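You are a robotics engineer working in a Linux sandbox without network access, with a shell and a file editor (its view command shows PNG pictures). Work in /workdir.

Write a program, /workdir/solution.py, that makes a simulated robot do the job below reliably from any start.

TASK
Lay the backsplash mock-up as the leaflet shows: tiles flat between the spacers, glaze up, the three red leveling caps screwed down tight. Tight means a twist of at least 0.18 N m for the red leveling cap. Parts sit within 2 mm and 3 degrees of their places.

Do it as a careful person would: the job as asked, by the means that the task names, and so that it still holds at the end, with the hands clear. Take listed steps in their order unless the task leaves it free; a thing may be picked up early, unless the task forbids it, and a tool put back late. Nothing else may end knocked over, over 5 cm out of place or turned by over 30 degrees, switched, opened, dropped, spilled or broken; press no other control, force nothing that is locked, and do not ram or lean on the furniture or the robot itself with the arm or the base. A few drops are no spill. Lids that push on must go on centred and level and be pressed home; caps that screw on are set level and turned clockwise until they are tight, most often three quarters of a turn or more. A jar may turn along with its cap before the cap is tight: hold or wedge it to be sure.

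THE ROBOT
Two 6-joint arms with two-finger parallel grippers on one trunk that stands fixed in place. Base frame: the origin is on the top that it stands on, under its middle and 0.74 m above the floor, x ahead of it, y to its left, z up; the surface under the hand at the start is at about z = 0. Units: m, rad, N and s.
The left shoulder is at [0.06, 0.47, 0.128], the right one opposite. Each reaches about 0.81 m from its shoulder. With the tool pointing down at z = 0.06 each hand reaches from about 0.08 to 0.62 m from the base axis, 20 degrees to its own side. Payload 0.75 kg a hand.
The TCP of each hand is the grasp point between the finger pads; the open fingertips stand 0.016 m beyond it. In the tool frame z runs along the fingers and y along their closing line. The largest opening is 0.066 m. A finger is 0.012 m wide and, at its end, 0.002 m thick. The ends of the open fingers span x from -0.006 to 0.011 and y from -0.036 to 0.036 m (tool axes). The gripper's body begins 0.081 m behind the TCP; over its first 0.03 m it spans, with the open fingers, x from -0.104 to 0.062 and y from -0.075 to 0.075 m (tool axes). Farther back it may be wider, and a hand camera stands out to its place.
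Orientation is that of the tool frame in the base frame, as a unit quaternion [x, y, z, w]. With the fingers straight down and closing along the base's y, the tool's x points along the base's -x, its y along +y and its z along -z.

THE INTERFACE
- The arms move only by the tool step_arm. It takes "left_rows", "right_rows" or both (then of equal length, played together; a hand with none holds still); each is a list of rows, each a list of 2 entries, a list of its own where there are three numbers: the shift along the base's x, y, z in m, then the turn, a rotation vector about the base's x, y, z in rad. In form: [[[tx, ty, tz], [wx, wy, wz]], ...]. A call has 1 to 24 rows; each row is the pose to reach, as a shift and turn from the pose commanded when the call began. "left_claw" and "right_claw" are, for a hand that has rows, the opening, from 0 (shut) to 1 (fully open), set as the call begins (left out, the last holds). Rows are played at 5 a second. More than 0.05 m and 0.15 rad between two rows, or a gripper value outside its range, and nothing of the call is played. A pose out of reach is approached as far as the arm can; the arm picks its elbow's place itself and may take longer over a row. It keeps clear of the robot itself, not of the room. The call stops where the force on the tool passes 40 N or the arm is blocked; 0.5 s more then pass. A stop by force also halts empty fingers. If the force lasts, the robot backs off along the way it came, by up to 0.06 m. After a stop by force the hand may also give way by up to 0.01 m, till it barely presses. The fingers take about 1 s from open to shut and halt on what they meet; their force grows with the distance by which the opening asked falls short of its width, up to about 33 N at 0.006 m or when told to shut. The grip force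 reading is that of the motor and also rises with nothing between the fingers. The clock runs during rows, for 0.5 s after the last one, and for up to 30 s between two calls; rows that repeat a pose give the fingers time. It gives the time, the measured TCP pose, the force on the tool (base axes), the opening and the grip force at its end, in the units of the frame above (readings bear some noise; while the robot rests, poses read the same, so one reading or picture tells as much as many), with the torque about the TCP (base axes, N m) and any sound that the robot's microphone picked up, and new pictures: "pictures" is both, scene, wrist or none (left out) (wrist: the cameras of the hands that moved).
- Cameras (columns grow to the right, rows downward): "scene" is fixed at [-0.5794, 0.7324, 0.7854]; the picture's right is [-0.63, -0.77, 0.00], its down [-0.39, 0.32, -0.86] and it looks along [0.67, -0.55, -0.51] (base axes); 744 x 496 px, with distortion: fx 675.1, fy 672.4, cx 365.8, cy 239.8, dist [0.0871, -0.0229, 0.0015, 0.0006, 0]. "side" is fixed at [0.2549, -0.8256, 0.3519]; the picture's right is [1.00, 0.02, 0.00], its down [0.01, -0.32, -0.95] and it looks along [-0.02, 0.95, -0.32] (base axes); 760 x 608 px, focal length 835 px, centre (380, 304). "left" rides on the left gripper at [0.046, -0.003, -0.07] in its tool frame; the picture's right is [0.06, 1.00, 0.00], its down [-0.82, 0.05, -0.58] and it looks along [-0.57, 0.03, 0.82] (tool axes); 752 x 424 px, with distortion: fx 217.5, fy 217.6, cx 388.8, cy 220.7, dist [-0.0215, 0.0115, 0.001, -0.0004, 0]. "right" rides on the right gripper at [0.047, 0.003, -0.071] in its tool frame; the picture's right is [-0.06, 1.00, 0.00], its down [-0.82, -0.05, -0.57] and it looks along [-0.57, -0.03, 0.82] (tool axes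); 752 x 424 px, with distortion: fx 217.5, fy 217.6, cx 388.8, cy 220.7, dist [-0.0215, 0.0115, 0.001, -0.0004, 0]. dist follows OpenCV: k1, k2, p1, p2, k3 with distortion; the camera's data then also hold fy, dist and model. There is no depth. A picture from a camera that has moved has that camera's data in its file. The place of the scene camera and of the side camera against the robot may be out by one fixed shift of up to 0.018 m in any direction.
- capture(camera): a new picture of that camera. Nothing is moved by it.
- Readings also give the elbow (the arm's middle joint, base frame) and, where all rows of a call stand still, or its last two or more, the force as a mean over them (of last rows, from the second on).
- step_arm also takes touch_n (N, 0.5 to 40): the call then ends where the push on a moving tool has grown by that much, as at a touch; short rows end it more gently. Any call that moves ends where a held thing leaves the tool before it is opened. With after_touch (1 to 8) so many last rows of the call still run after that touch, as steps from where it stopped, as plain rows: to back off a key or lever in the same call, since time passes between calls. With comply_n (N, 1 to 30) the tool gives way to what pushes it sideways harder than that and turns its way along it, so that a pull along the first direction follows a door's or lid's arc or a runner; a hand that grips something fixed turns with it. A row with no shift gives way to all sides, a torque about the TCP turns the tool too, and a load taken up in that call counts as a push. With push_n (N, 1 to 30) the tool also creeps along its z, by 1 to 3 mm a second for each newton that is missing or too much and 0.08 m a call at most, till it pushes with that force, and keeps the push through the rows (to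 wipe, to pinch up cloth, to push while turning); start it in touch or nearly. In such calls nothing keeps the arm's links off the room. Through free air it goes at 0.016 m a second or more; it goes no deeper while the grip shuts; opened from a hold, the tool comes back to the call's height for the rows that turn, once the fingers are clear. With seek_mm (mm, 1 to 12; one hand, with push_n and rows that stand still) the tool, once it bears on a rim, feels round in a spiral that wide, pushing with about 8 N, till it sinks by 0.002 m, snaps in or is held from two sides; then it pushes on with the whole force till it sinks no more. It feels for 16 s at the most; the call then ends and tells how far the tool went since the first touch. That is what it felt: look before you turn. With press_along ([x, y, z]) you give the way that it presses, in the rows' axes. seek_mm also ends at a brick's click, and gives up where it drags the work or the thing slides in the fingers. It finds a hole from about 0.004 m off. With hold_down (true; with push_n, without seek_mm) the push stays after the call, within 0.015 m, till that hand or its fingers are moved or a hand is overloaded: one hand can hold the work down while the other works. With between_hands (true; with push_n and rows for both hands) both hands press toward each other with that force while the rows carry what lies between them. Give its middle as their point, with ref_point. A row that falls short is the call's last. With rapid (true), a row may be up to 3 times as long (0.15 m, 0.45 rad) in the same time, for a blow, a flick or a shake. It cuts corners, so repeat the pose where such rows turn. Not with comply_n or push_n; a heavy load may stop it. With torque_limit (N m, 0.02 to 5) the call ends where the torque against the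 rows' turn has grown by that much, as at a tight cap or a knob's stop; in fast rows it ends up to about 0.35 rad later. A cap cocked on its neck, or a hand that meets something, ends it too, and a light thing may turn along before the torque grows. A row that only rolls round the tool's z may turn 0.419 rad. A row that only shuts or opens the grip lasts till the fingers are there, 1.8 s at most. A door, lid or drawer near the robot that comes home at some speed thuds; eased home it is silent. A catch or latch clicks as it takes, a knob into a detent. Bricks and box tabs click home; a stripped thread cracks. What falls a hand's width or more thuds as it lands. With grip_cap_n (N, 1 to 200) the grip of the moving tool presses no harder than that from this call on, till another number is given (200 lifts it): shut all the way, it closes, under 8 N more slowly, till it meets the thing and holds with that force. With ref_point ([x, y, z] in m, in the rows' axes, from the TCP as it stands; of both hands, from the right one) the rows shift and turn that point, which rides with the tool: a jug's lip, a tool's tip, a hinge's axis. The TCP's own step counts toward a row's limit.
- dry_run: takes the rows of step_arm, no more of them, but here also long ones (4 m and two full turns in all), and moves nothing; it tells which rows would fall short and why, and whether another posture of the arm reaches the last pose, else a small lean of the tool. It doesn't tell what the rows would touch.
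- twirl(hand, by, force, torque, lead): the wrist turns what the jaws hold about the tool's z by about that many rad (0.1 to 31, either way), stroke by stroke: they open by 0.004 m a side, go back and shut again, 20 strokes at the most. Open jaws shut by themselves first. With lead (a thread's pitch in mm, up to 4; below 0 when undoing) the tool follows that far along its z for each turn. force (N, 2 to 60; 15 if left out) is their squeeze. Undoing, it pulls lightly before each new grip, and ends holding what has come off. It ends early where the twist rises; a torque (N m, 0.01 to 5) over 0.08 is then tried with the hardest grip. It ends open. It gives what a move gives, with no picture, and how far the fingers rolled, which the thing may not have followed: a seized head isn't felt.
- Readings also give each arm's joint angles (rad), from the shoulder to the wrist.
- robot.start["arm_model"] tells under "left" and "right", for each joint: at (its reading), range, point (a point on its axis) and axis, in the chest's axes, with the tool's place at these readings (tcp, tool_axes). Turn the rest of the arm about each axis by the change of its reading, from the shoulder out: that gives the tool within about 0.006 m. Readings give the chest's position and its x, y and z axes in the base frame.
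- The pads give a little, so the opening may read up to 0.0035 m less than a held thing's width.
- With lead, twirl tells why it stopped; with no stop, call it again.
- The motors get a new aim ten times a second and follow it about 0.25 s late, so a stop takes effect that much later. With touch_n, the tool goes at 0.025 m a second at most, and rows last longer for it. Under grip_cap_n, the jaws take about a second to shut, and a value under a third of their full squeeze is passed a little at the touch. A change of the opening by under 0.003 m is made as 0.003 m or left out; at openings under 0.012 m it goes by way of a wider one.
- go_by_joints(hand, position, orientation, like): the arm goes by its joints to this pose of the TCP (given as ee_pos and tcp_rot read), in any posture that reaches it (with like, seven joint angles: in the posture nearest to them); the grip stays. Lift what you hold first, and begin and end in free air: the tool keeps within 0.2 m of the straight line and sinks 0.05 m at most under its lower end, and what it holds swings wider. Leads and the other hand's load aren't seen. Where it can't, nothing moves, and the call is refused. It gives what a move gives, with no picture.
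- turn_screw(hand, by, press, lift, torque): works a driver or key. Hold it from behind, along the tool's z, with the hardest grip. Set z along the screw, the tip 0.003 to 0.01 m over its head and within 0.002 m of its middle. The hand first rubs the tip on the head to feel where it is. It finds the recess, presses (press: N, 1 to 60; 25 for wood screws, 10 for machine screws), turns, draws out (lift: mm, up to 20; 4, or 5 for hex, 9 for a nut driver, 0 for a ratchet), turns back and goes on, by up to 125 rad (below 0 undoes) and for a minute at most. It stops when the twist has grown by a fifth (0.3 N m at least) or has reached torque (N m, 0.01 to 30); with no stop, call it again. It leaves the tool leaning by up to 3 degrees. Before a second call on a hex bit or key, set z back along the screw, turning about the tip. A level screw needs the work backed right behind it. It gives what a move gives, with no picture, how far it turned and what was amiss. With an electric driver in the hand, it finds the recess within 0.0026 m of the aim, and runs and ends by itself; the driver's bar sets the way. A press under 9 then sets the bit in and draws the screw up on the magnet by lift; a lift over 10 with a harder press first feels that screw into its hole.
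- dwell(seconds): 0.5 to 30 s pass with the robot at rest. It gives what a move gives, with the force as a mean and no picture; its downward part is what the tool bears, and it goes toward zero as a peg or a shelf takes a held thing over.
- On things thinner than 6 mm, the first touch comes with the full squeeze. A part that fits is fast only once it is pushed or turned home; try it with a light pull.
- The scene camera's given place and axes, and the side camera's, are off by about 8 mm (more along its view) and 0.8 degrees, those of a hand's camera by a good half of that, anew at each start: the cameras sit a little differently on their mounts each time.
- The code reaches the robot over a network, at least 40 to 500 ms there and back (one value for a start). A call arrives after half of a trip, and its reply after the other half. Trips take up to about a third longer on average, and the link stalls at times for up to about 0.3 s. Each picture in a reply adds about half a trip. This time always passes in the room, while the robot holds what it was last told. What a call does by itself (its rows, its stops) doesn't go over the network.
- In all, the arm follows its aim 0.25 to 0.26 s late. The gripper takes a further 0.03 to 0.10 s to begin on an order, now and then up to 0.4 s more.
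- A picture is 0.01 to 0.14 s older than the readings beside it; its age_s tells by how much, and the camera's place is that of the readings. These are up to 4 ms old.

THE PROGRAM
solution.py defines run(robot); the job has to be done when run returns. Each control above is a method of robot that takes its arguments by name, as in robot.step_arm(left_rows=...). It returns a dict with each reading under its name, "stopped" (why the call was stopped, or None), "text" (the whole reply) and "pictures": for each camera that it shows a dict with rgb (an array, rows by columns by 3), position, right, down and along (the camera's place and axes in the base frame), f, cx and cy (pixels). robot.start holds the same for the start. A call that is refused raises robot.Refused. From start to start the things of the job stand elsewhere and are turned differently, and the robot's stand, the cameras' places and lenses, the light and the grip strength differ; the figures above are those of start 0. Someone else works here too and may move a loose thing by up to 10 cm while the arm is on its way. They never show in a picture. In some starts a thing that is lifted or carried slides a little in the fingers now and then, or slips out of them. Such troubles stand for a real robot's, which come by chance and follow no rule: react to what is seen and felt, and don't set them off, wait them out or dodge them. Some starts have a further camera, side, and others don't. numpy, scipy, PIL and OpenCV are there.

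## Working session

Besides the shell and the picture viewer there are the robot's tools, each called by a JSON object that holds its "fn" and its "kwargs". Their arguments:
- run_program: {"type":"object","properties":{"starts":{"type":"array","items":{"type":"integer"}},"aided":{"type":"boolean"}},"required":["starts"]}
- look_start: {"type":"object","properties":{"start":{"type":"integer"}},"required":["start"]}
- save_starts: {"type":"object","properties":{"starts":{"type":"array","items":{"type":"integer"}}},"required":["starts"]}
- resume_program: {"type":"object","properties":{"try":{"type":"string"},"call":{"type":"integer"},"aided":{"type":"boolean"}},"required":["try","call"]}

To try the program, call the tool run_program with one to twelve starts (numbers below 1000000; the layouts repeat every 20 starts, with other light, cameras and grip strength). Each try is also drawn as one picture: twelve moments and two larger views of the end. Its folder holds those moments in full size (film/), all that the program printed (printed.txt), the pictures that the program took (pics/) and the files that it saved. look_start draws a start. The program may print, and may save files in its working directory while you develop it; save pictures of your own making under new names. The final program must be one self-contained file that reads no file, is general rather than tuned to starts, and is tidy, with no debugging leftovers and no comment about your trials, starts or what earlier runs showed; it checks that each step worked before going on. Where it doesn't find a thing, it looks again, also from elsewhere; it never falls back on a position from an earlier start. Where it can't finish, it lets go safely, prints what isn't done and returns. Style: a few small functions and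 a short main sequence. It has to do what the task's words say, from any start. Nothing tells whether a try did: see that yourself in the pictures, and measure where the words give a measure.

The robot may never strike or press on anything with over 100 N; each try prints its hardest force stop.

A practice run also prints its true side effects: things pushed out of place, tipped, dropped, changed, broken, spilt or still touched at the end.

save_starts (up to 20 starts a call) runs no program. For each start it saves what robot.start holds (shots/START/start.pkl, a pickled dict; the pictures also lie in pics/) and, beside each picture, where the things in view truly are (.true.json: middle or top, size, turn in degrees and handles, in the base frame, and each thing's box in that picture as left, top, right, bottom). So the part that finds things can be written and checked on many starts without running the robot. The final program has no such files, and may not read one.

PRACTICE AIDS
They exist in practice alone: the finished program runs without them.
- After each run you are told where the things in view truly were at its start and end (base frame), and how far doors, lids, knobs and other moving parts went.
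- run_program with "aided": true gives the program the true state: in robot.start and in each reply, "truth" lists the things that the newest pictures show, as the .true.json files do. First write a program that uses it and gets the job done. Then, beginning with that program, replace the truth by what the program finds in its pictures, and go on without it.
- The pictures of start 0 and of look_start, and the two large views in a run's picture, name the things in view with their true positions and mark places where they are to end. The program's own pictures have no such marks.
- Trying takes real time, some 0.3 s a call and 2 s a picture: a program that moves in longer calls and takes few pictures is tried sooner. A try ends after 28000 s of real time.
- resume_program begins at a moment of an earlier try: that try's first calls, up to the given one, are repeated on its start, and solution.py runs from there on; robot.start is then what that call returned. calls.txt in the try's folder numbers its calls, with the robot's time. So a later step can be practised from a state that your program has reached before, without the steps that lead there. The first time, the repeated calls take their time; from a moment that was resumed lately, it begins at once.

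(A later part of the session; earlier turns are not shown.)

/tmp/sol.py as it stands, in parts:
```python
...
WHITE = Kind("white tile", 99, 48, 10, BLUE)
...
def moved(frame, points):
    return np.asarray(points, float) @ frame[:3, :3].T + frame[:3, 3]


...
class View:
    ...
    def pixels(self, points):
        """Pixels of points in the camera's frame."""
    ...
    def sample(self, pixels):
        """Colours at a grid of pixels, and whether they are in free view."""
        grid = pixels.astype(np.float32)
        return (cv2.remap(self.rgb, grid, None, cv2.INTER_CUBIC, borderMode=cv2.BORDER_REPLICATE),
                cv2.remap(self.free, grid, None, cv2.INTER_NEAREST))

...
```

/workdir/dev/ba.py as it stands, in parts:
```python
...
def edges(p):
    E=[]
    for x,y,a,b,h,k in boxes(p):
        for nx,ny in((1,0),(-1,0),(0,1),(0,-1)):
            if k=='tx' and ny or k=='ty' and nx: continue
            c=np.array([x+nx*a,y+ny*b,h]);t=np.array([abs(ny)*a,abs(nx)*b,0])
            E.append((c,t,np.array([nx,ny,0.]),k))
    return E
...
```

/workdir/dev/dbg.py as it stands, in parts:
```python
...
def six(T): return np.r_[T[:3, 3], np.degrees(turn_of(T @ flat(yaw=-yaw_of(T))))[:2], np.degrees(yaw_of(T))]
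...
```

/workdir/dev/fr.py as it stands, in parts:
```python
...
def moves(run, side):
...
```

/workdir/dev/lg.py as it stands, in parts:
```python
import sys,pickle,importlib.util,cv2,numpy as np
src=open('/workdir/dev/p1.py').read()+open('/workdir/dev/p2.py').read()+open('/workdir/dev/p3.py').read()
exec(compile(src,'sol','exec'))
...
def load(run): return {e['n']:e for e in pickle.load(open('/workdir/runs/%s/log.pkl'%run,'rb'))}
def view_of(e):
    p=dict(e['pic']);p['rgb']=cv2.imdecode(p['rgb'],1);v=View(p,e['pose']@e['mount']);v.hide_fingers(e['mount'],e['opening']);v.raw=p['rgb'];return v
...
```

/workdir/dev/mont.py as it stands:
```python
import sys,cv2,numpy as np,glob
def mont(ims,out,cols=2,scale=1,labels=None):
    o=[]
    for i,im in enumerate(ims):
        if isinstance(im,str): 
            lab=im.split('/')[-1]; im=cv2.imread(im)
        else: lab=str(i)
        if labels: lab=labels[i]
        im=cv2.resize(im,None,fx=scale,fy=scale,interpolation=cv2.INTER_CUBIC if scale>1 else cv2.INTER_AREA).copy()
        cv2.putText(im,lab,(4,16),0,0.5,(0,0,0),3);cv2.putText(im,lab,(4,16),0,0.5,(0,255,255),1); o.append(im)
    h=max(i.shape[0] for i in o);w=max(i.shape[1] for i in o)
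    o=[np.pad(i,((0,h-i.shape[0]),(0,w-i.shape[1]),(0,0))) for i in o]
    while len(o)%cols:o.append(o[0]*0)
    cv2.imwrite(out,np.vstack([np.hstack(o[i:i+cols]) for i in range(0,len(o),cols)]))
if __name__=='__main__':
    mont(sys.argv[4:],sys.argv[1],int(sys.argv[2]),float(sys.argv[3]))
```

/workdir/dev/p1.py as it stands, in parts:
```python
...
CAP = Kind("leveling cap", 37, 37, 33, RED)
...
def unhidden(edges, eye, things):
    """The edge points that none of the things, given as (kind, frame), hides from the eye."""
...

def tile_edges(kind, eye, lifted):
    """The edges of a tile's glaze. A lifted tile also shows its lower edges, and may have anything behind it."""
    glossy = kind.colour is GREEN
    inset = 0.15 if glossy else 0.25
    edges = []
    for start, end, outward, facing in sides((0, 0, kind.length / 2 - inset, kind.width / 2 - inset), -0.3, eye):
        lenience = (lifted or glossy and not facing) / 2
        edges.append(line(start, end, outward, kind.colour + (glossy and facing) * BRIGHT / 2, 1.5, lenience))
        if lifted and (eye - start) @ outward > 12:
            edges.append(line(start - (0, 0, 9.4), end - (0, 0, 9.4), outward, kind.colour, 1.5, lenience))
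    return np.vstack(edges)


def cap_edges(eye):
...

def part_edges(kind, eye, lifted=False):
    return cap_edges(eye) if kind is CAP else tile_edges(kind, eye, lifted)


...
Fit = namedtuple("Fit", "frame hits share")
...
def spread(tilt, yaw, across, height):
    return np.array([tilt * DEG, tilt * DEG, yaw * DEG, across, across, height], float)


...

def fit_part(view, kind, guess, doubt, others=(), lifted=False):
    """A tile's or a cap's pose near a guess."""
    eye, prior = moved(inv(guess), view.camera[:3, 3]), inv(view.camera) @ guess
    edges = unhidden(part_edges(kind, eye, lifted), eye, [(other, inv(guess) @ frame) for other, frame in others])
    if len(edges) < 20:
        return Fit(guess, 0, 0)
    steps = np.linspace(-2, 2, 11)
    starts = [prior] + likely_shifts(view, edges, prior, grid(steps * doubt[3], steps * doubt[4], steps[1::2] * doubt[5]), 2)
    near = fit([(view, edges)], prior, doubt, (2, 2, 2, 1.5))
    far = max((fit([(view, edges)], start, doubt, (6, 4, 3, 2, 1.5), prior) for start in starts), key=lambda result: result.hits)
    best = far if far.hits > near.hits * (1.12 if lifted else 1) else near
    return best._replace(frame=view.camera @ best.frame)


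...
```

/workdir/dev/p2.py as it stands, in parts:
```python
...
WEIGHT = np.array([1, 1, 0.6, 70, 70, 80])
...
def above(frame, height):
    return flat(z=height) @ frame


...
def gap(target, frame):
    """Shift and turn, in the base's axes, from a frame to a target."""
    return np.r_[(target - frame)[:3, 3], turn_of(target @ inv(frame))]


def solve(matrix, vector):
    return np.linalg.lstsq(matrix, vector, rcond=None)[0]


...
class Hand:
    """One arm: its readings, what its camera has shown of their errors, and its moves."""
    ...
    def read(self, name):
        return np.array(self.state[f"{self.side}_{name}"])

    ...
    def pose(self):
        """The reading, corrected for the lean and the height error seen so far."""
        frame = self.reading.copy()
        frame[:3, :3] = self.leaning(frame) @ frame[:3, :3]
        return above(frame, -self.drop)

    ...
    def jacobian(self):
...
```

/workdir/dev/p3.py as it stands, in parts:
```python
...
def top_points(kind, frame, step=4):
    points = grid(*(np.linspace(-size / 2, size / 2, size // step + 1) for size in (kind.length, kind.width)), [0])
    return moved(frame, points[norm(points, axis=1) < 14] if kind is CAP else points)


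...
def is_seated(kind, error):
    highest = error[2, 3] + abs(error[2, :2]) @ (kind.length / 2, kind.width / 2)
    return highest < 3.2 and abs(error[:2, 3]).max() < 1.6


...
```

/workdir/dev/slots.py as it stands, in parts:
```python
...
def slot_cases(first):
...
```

View /tmp/m.png

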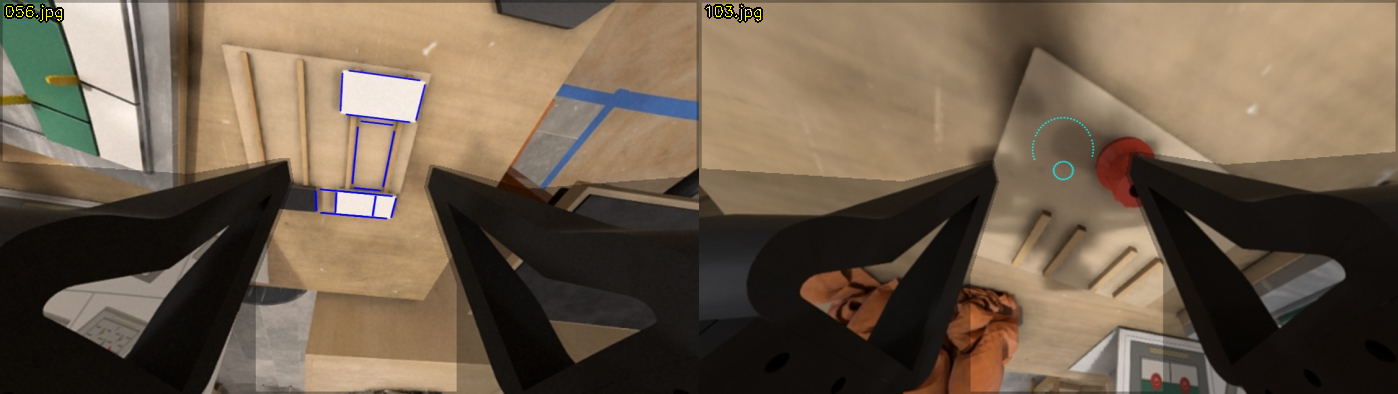

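```bash
cd /workdir && grep -B8 -m1 'do not get down' runs/019_start12/say.txt | grep -v truth | cut -c1-130; awk -F'[][]' '$2>=650 && $2<=665' runs/019_start12/moves.txt | cut -c1-190
cat > dev/col.py <<'EOF'
exec(open('/workdir/dev/lg.py').read())
import glob,os
R=[]
for r in sorted(glob.glob('/workdir/runs/01[59]*')):
    run=os.path.basename(r)
    for n,e in load(run).items():
        F=[f for f in e['fits'] if f[0]==WHITE.name and abs(f[4][5]-6)<.1 and f[-1][2]>.7]
        if not F: continue
        v=view_of(e); W=lambda c:np.log((c[...,0].clip(0)+10)/(c[...,2].clip(0)+10)); bg=np.percentile(W(v.rgb[v.free>0]),(50,75))
        for f in F:
            pts=top_points(WHITE,f[-1][0]@np.diag([.8,.8,1,1])); c,fr=v.sample(v.pixels(moved(inv(f[1]),pts))[None]); c=c[fr>0]
            R.append((np.median(W(c))-bg[1],run[:3]+run[9:],n,f[-1][0][:3,3],f[-1][2],bg*100,np.percentile(c[:,2],75)-np.median(v.rgb[v.free>0][:,2])))
R.sort(key=lambda r:-r[0]); print(len(R))
for r in R[:14]+R[-2:]: print('%.2f'%r[0],*r[1:4],'%.2f'%r[4],r[5],'%.0f'%r[6])
EOF
python dev/col.py
```

```text
[638] hold [-1.0 -0.0 -0.4 -0.6 -0.7  0.0] 26.4
[638]  #75 c413 board [330.5  -1.6  30.0   0.1  -0.2 179.6] d [ 0.9 -0.6  0.0 -0.1  0.2  0.2] h330 0.86
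[640] lower 1.3694641718605787 [  88.1   -1.4   44.3   -0.4    0.1 -119.9]
[654]  #76 c423 board [326.4 -16.6  29.4   0.0  -0.1 174.9] d [ 2.1  1.3 -0.6 -0.0  0.1 -0.8] h521 0.85
[654] pick left leveling cap 7.3114925029414115
[658]  #77 c426 leveling cap [238.3  -7.5  73.0  -0.7  -0.2 -95.1] d [-1.3 -0.4  0.0  0.3 -0.7 -0.0] h65 1.00
[660]  #78 c428 leveling cap [238.6  -6.4  73.6  -1.2  -0.2 -95.1] d [-1.2  0.2  0.6  0.0 -0.5 -0.0] h65 1.00
[664] miss 6.56121740601949 [-0.4 -1.8 10.9]
[664] TROUBLE the fingers do not get down beside the leveling cap
[652] c421 l n15 cmd [ -42.6 -300.5  -98.3    0.9   -1.0  -94.5] got [ -45.4 -295.7 -103.0    0.3    0.7  -94.0] lag [ 1.0  1.0 -1.0 -1.0  1.0 -1.0] F [-3.3  8.0 -3.0] st555   
[654] c422 l n3 cmd [ 1.9 -2.6 15.8 -4.4 -2.5 -0.7] got [ 3.1 -5.4  6.6 -3.3 -2.3 -0.8] lag [ 0.4 -1.0  1.0  1.0 -1.0 -0.8] F [  3.6 -10.7   1.1] st550   
[654] c423 l n1 cmd [0.0 0.0 0.0 0.0 0.0 0.0] got [ 0.0  0.1  0.1  0.0 -0.0 -0.0] lag [ 0.5 -1.0  0.9  1.0 -1.0 -0.7] F [ 3.1 -9.5  1.7] st550  {'pictures': 'wrist'} 
[656] c424 l n3 cmd [-3.2  0.4 -7.6  0.0  0.1 -0.6] got [-2.3  0.4 -7.6  0.1  0.1 -0.7] lag [ 0.9 -1.0  1.0  1.0 -1.0  0.7] F [  3.5 -10.2   1.3] st546   
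[658] c426 l n1 cmd [0.0 0.0 0.0 0.0 0.0 0.0] got [ 0.0  0.0 -0.1  0.1  0.1 -0.0] lag [ 1.0 -1.0  1.0  0.6 -1.0  0.8] F [-0.9  2.4 -0.2] st546  {'pictures': 'wrist'} 
[659] c427 l n2 cmd [  0.0   0.9 -42.9  -1.4  -0.4   0.2] got [ -0.4   1.2 -44.9  -1.2  -0.3   0.3] lag [ 0.8 -1.0  0.9  0.6 -0.6 -0.3] F [ 1.3 -2.3  1.0] st525   
[660] c428 l n1 cmd [0.0 0.0 0.0 0.0 0.0 0.0] got [ 0.1  0.1 -0.7  0.1 -0.1  0.0] lag [ 0.6 -1.0  0.8  1.0 -0.2 -0.7] F [ 1.3 -3.1  1.1] st525  {'pictures': 'wrist'} 
[661] c429 l n3 cmd [ 2.6  1.4 -9.2 -0.8  0.0  0.1] got [ 1.2  0.2 -8.3 -0.6 -0.1 -0.1] lag [-1.0 -1.0  1.0  1.0 -1.0 -1.0] F [ 1.5 -3.2  1.4] st521   
[662] c430 l n3 cmd [ -1.0   1.5 -25.7   1.4   0.7  -0.0] got [ -0.9   1.5 -21.9   0.8   0.7  -0.1] lag [-0.3 -0.3  0.2 -1.0  1.0  1.0] F [ 0.1 -1.5  2.6] st516   
[664] c431 l n3 cmd [ 0.0 -4.7 19.3 -2.0 -1.0 -0.1] got [ 0.8  0.5  0.5  0.1 -0.3  0.0] lag [ 1.0 -1.0 -1.0  0.1  1.0  1.0] F [-1.1  0.4 -2.2] st516   
[665] c432 l n5 cmd [ 0.0  0.0 47.3  0.0  0.0  0.0] got [ 0.1 -1.6 45.0  0.1  0.1 -0.2] lag [ 0.7 -1.0 -0.9 -0.2  1.0  1.0] F [-0.7 -0.1 -3.1] st531   
181
-0.05 0150 16 [288.9 212.5  57.5] 0.92 [14.9 37.6] 9
-0.05 0150 20 [289.3 213.0  56.9] 0.92 [15.9 37.7] 9
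-0.05 0150 33 [289.3 212.9  57.3] 0.88 [14.6 37.6] 10
-0.06 0154 52 [343.0 373.6  36.3] 0.72 [39.6 46.3] 7
-0.06 0191 53 [348.7 357.2  34.7] 0.73 [24.4 29.5] 22
-0.07 01912 56 [338.3 351.9  35.6] 0.72 [31.6 37.0] 22
-0.07 01919 61 [343.1 317.9  34.3] 0.78 [30.2 35.6] 25
-0.07 01919 58 [343.1 317.7  33.6] 0.83 [30.5 35.7] 27
-0.07 0198 79 [351.5 363.2  33.5] 0.74 [33.6 37.8] 17
-0.09 0195 48 [352.7 361.9  33.8] 0.72 [34.4 42.1] 23
-0.09 0198 86 [289.0 361.1  35.4] 0.74 [33.6 37.9] 30
-0.09 01912 63 [276.3 350.1  33.6] 0.76 [32.4 37.8] 29
-0.09 01917 56 [343.0 316.7  35.5] 0.82 [42.3 47.2] 30
-0.17 0198 79 [305.6 112.6  32.4] 0.73 [33.6 37.8] 40
-0.46 01917 57 [204.6 -31.3  26.5] 0.77 [41.7 46.0] 50
-0.47 0152 97 [234.6  28.5  27.0] 0.70 [26.1 34.2] 34
```

```bash
cd /workdir && cat > dev/tau.py <<'EOF'
exec(open('/workdir/dev/lg.py').read())
import glob
class R: pass
def jac(model,side,j):
    h=Hand.__new__(Hand); h.model=model[side]; h.side=side; h.state={side+'_joint angles':j}; return h.jacobian()
D=[]
for r in sorted(glob.glob('/workdir/runs/019_*')):
    n=int(r.split('start')[1])%20; model=pickle.load(open('/workdir/shots/%d/start.pkl'%n,'rb'))['arm_model']
    M=pickle.load(open(r+'/moves.pkl','rb')); X=[]
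    for a,b in zip(M,M[1:]):
        if b['call']!=a['call']+1 or a['side']!=b['side'] or (set(b['o'])|set(a['o']))-{'pictures'}: continue
        rows=b['rows']
        if not 0<norm(rows[-1]*WEIGHT)<30: continue
        J0,J1=jac(model,a['side'],b['j0']),jac(model,a['side'],b['j1'])
        t0=J0.T@np.r_[a['f']/1000,a['m']]; t1=J1.T@np.r_[b['f']/1000,b['m']]
        missed=np.r_[rows[-1,:3]-gap(b['after'],b['before'])[:3],gap(pose(rows[-1,3:])@b['before'],b['after'])[3:]]
        dq=solve(J1,gap(b['after'],b['before']))
        X.append((n,a['side']=='left',t0,t1,solve(J1,missed),dq,b['lag0'],b['lag1']))
    D+=X
pickle.dump(D,open('/tmp/tau.pkl','wb'))
np.set_printoptions(precision=2)
for n in sorted(set(d[0] for d in D)):
  for left in (0,1):
    X=[d for d in D if d[0]==n and d[1]==left]
    if len(X)<30: continue
    dt=np.array([d[3]-d[2] for d in X]); dl=np.array([d[4] for d in X])*1000
    k=(dt*dl).sum(0)/(dt*dt).sum(0); print(n,left,len(X),'mrad/Nm',k,'res',(dl-k*dt).std(0),'sd',dl.std(0))
EOF
python dev/tau.py
```

```text
1 0 67 mrad/Nm [-1.65 -4.60 -3.98 -5.10  2.40  4.23] res [ 2.83 13.81  5.98  3.46  5.51  4.04] sd [ 2.87 15.13 10.08  3.53  6.26  4.05]
1 1 154 mrad/Nm [ -0.95  -5.26  -2.78  -2.86   0.68 -43.05] res [ 2.87 14.91  7.75  3.16  5.63  4.70] sd [ 2.89 16.58  9.30  3.19  5.69  5.01]
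3 0 35 mrad/Nm [ -0.15  -2.56  -2.58  -1.48   1.37 -47.46] res [ 2.42 14.54  7.79  2.87  6.39  4.55] sd [ 2.43 16.50 10.12  2.88  6.63  4.87]
5 0 134 mrad/Nm [ -2.33  -5.08  -2.28  -1.53   0.43 -76.82] res [ 2.62 15.06  7.12  2.96  5.56  5.19] sd [ 2.72 16.26  8.23  2.97  5.59  6.61]
5 1 106 mrad/Nm [ -1.66  -4.17  -2.72  -0.51   0.81 -34.24] res [ 2.95 16.64  6.68  3.19  5.84  6.15] sd [ 3.01 17.56  8.61  3.20  5.95  6.30]
8 0 151 mrad/Nm [ -0.84  -5.23  -3.62  -1.68   2.03 -78.21] res [ 2.58 15.45  6.90  3.46  5.47  4.70] sd [ 2.60 17.02  9.89  3.47  5.95  6.06]
8 1 145 mrad/Nm [ -1.50  -5.38  -2.54  -2.99   0.84 -40.58] res [ 3.06 16.65  9.79  3.39  6.61  4.25] sd [ 3.10 18.00 10.90  3.42  6.72  4.56]
10 0 121 mrad/Nm [ -0.89  -6.01  -2.97  -6.84   0.92 -76.73] res [ 2.96 15.97  8.65  3.55  6.09  5.67] sd [ 2.97 17.62  9.99  3.67  6.20  7.17]
10 1 159 mrad/Nm [ -0.97  -7.33  -1.67  -1.72  -0.73 -11.08] res [ 2.79 17.01 18.97  3.13 12.22  4.35] sd [ 2.81 19.71 19.18  3.14 12.24  4.37]
12 0 175 mrad/Nm [ -1.56  -4.99  -4.02  -1.02   2.06 -65.17] res [ 2.89 17.71 11.34  3.14  7.41  4.78] sd [ 2.94 19.01 13.61  3.14  7.88  5.79]
12 1 112 mrad/Nm [ -0.80  -2.33  -3.37  -2.39   0.72 -64.86] res [ 3.10 16.18 11.40  3.08  7.19  4.91] sd [ 3.12 16.53 13.64  3.11  7.28  5.98]
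17 0 100 mrad/Nm [ -4.51  -5.24  -2.55  -2.38   0.25 -21.23] res [ 3.19 15.10  8.38  3.48  6.09  5.30] sd [ 3.54 18.42  9.78  3.51  6.10  5.36]
17 1 42 mrad/Nm [-3.91 -9.51 -4.17  4.92  0.82 -5.52] res [2.64 9.41 6.80 3.19 5.85 3.57] sd [ 3.01 13.97  8.62  3.28  5.87  3.57]
19 0 160 mrad/Nm [ -0.86  -4.61  -3.16  -3.11   1.43 -58.98] res [ 2.65 16.47  8.24  3.21  6.31  5.19] sd [ 2.67 17.60 10.20  3.25  6.57  5.85]
19 1 86 mrad/Nm [-0.37 -5.56 -3.10 -1.09  0.76  1.78] res [ 2.43 14.47  9.09  2.88  7.10  5.10] sd [ 2.44 16.65 10.71  2.88  7.16  5.10]
```

```bash
cd /workdir && cat > dev/renew.py <<'EOF'
exec(open('/workdir/dev/lg.py').read())
import glob
def jac(model,side,j):
    h=Hand.__new__(Hand); h.model=model[side]; h.side=side; h.state={side+'_joint angles':j}; return h.jacobian()
for r in sorted(glob.glob('/workdir/runs/019_*')):
    n=int(r.split('start')[1])%20; model=pickle.load(open('/workdir/shots/%d/start.pkl'%n,'rb'))['arm_model']
    M=pickle.load(open(r+'/moves.pkl','rb'))
    for i,(a,b) in enumerate(zip(M,M[1:])):
        if b['call']==a['call']+2 and a['side']==b['side']:
            c=np.zeros(6);C=[];Q=[]
            for m in M[i+1:i+8]:
                J1=jac(model,m['side'],m['j1']);rows=m['rows']
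                missed=np.r_[rows[-1,:3]-gap(m['after'],m['before'])[:3],gap(pose(rows[-1,3:])@m['before'],m['after'])[3:]]
                c=c+solve(J1,missed)*1000;C.append(c[1]);Q.append((m['j1']-m['j0'])[1]*1000)
            print(n,a['side'][0],'lag %.0f'%(a['lag1'][1]*1000),'jump',gap(b['before'],a['after'])[:3],'cum',np.round(C).astype(int),'dq',np.round(Q).astype(int))
EOF
python dev/renew.py
```

```text
1 r lag 15 jump [ 0.1  0.6 -1.3] cum [-1  3 -1 -1  2  2  1] dq [ 0 84  8  0 18 19  2]
1 l lag 13 jump [-0.2  0.2 -3.9] cum [ -1   0  -1   2   3  -4 -35] dq [ 0  2  2  5  9 10  0]
1 r lag 15 jump [-0.2 -0.1 -0.7] cum [ -1   4   1  -1   0  -2 -23] dq [  0  84   4  24  23   2 -37]
1 l lag 13 jump [ 0.0  0.1 -3.3] cum [  0  -9  -9 -32 -32 -33   4] dq [ 0 25  0 -9  0 -2  6]
1 r lag 5 jump [-0.4 -0.3 -0.7] cum [ -1   0   0   7  -8  -8 -11] dq [  0  54   2  -9 -91   0 -38]
10 r lag 15 jump [ 0.0  0.2 -1.1] cum [ -1  -1  -2   2  -3 -23   3] dq [ 0 70  2 16  5 -7 23]
10 l lag 11 jump [ 0.0  0.2 -3.1] cum [ -1  -1  -1  -3 -36   0   1] dq [ 0 17  2 10  0  0  2]
10 r lag 15 jump [-0.4 -0.3 -1.1] cum [  0   4   2  -2  -1 -19   0] dq [  2  80   0  31  21 -12  11]
10 r lag 14 jump [-0.4 -0.2 -1.3] cum [  0   0  -3  -2 -16   1  -1] dq [  2  70   2  22 -15  36   2]
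12 r lag 15 jump [-0.4  0.1 -1.1] cum [  0  10   5 -19 -18   0 -21] dq [ 0 99 16 -7  0 28 -9]
12 l lag -15 jump [-0.6  0.9 -5.0] cum [ -2  -4  -5  -8   3 -27 -36] dq [  0   2   0   0  27   0 -31]
12 r lag 15 jump [ 0.6  0.8 -3.6] cum [  1   7   4 -27 -26   2   4] dq [ 0 42 10  0  0  7  7]
12 l lag 15 jump [-0.2 -0.1 -3.3] cum [-1  3  0  2  3  4  3] dq [0 7 7 0 0 8 4]
12 r lag 15 jump [ 0.1  0.0 -0.9] cum [0 3 2 0 4 3 2] dq [  0 105   0  28  15   2   2]
12 r lag -2 jump [ 0.0 -0.2 -1.1] cum [  0   6   3   3   3   1 -17] dq [  0  80  19   2  23  26 -12]
19 r lag 15 jump [ 0.0  0.3 -1.5] cum [ -1   4   3   2  -3 -18   4] dq [  0  52   0  28  25 -18   9]
19 r lag 15 jump [-0.2 -0.2 -1.0] cum [1 3 0 0 5 1 0] dq [ 0 87  2 22 20  5  0]
19 r lag 15 jump [ 0.0 -0.2 -1.1] cum [ -1   8   5   0   1 -18 -12] dq [  0  82   2  31  25 -11  -5]
5 r lag 15 jump [-0.2 -0.3 -1.0] cum [  0   2   1   2   4   3 -18] dq [  0 103   1  21  19   6 -11]
5 l lag 15 jump [ 0.4  0.9 -3.8] cum [  0  -1  -2  -3 -29   7  -2] dq [ 0 28  0  7 -4  6  7]
5 r lag 15 jump [-0.3 -0.3 -1.5] cum [  0   6   1   3   2 -15 -13] dq [  0  94   6  24  23 -12  -2]
5 r lag 3 jump [-0.2 -0.3 -0.9] cum [ -1   2   2   1   1 -14   1] dq [  2  90   2  35  24 -15  15]
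8 r lag 15 jump [-0.1  0.1 -1.4] cum [  0   0  -3  -2  -4 -20   1] dq [  0  96   4  17  21 -14   9]
8 l lag 15 jump [ 0.3  0.2 -2.8] cum [  1   1   2   6   4 -26   1] dq [ 0 14  0  3  4  0 12]
8 r lag 15 jump [-0.4 -0.4 -1.4] cum [ 0 -3 -3 -4  4  4 -1] dq [  0 109   0  19  14   9   3]
8 r lag -1 jump [-0.3 -0.2 -0.9] cum [  0   2   0   1  -1 -14 -10] dq [  0 117   0  38  25 -18  -1]
```

```bash
cd /workdir && sed 's/c\[1\]/c[2]/; s/(m\[.j1.\]-m\[.j0.\])\[1\]/(m["j1"]-m["j0"])[3]/; s/a\[.lag1.\]\[1\]/a["lag1"][2]/' dev/renew.py > /tmp/r2.py && python /tmp/r2.py | cut -c1-12,35- | head -14
```

```text
1 r lag 6 jum [  1  -3 -14 -12  -1  -1  -2] dq [ 2 63  0  0 14 16  0]
1 l lag 7 jum [ 0  0 -1 -1 -3 -8 -7] dq [  2 143   2  30  21  -9  -2]
1 r lag 7 jum [  0   3   0   0   2   0 -10] dq [  0  88   1  30  14   0 -21]
1 l lag -4 jum [-2 18 17  6 -6 -3 -4] dq [  0 129   2  68  -4 -12  30]
1 r lag 5 jum [  1   5   2  -5 -21 -19 -19] dq [  2 103   2   8 -95  -1 -75]
10 r lag -7 cum [ -1   3   2  -2 -10 -11  -3] dq [ 2 61  1 37 -9 -8 17]
10 l lag -1 cum [  0   1  -2   6  -2  -5 -16] dq [  2 136   3  32  -2  30  -2]
10 r lag 7 jum [ -2  -2  -3   3   2 -11 -10] dq [ 0 79  0 17 16 -2 -2]
10 r lag -7 cum [ -1   6   6   5 -10   0  -1] dq [ 0 86  0 38  2  5  4]
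12 r lag 7 jum [ -1 -10 -20 -13 -13   2   2] dq [  0  54  -1 -16   0  16   8]
12 l lag 7 jum [  2  -1  -2   8   1 -11  -3] dq [   0  150    1   28   28   -1 -103]
12 r lag 5 jum [ -2  -9 -17  -9  -8  -3  -5] dq [  2  77   0 -18   0  28  25]
12 l lag -7 cum [  0  -6 -13 -17 -11 -10 -23] dq [  0 152   2   0  33  19  -1]
12 r lag 7 jum [ -1   1  -1   4  -1 -14 -12] dq [ 0 63  2 19 21  0 -5]
```

```bash
cd /workdir && python - <<'EOF'
s=open('dev/p1.py').read()
s=s.replace('''def tile_edges(kind, eye, lifted):
    """The edges of a tile's glaze. A lifted tile also shows its lower edges, and may have anything behind it."""''','''def tile_edges(kind, eye, lifted, lenient):
    """The edges of a tile's glaze. A lifted tile also shows its lower edges."""''')
s=s.replace("lenience = (lifted or glossy and not facing) / 2","lenience = (lenient or glossy and not facing) / 2")
s=s.replace('''def part_edges(kind, eye, lifted=False):
    return cap_edges(eye) if kind is CAP else tile_edges(kind, eye, lifted)''','''def part_edges(kind, eye, lifted=False, lenient=False):
    return cap_edges(eye) if kind is CAP else tile_edges(kind, eye, lifted, lenient)''')
s=s.replace('''def fit_part(view, kind, guess, doubt, others=(), lifted=False):
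    """A tile's or a cap's pose near a guess."""''','''def fit_part(view, kind, guess, doubt, lifted=False, lenient=False):
    """A tile's or a cap's pose near a guess; lenient, where anything may lie behind or beside it."""''')
s=s.replace('''    edges = unhidden(part_edges(kind, eye, lifted), eye, [(other, inv(guess) @ frame) for other, frame in others])
    if len(edges) < 20:
        return Fit(guess, 0, 0)
''','''    edges = part_edges(kind, eye, lifted, lenient)
''')
open('dev/p1.py','w').write(s)
EOF
cat > dev/slot2.py <<'EOF'
exec(open('/workdir/dev/slots.py').read())
rows=[]
for run,n,v,kind,slot,T,laid,F in slot_cases(12):
    fr=max((fit_part(v,kind,above(slot,up),spread(4,1.5,2.5,2),lenient=True) for up in (0,4)),key=lambda r:r.hits)
    ti=fit_part(v,kind,slot,spread(0.05,0.5,0.5,0.15),lenient=True)
    err=inv(slot)@fr.frame; e2=inv(slot)@ti.frame; tr=T[1]-slot[:3,3]+(0,0,5)
    ok=ti.hits>0.85*fr.hits and abs(e2[:2,3]).max()<1.4
    rows.append((T[1][2]<5.6,run[:3]+run[9:],n,kind.name[6:10],tr,is_seated(kind,err),ok,fr.share,ti.hits/fr.hits,six(err),six(e2)[[0,1,5]],abs(err[:2,3]-tr[:2]).max()))
print(len(rows),sum(r[0] for r in rows))
for r in sorted(rows,key=lambda r:(r[0],r[8])):
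    if r[0]!=r[5] or r[0]!=r[6] or (r[0] and r[8]<0.9) or (not r[0] and r[8]>0.78 and abs(r[10][:2]).max()<1.7) or (not r[0] and r[11]>2): print(*r[:7],'%.2f ratio %.2f'%r[7:9],*r[9:11])
EOF
python dev/slot2.py
```

```text
134 65
True 0195 47 half [ 0.0 -0.1  0.0] True True 0.97 ratio 0.86 [ 0.1 -0.0  1.0  3.6 -0.0 -0.4] [ 0.1 -0.3 -0.4]
True 0198 78 half [0.2 0.4 0.0] True True 0.93 ratio 0.87 [-0.0  0.4  0.3  3.8 -1.5 -0.7] [ 0.1  0.1 -0.5]
True 0152 56 half [-0.1  0.9  0.0] True True 0.95 ratio 0.87 [-0.4  0.3  0.6  1.4 -1.5  0.7] [0.1 0.4 0.4]
True 0152 47 acce [-0.3  0.2  0.0] True True 0.98 ratio 0.89 [-0.2  0.3 -0.3  0.2 -0.8  0.1] [-0.3  0.3  0.1]
True 01912 55 half [-0.6  0.5  0.0] True True 0.95 ratio 0.90 [ 0.1 -0.4 -0.1  2.5 -1.3 -0.6] [ 0.2 -0.5 -0.5]
True 0198 68 half [1.1 1.1 0.0] False True 0.96 ratio 0.92 [-0.4  0.6  3.3  0.1  4.4  0.3] [ 0.3 -0.1  0.1]
True 0198 69 half [1.1 1.1 0.0] False True 0.88 ratio 0.92 [-0.4  0.5  3.8 -0.7  5.4 -0.1] [ 0.4 -0.2  0.1]
True 0198 67 half [1.1 1.1 0.0] False True 0.93 ratio 0.93 [-0.3  0.7  3.2 -0.2  4.5  0.2] [0.4 0.0 0.1]
True 0191 22 tile [-0.9 -1.4  0.0] False True 0.91 ratio 0.95 [ 0.1 -0.4  0.2 -1.0 -4.3 -0.7] [-0.3 -0.4  0.1]
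True 0193 20 tile [-0.8  0.5  0.0] False True 0.79 ratio 0.96 [ 1.4 -1.4  2.8 -0.3 -1.9  0.4] [ 0.5 -0.4 -0.3]
True 0193 18 tile [-0.8  0.5  0.0] False True 0.80 ratio 0.99 [ 1.3 -1.4  2.6 -0.3 -1.7  0.4] [ 0.4 -0.8  0.7]
```

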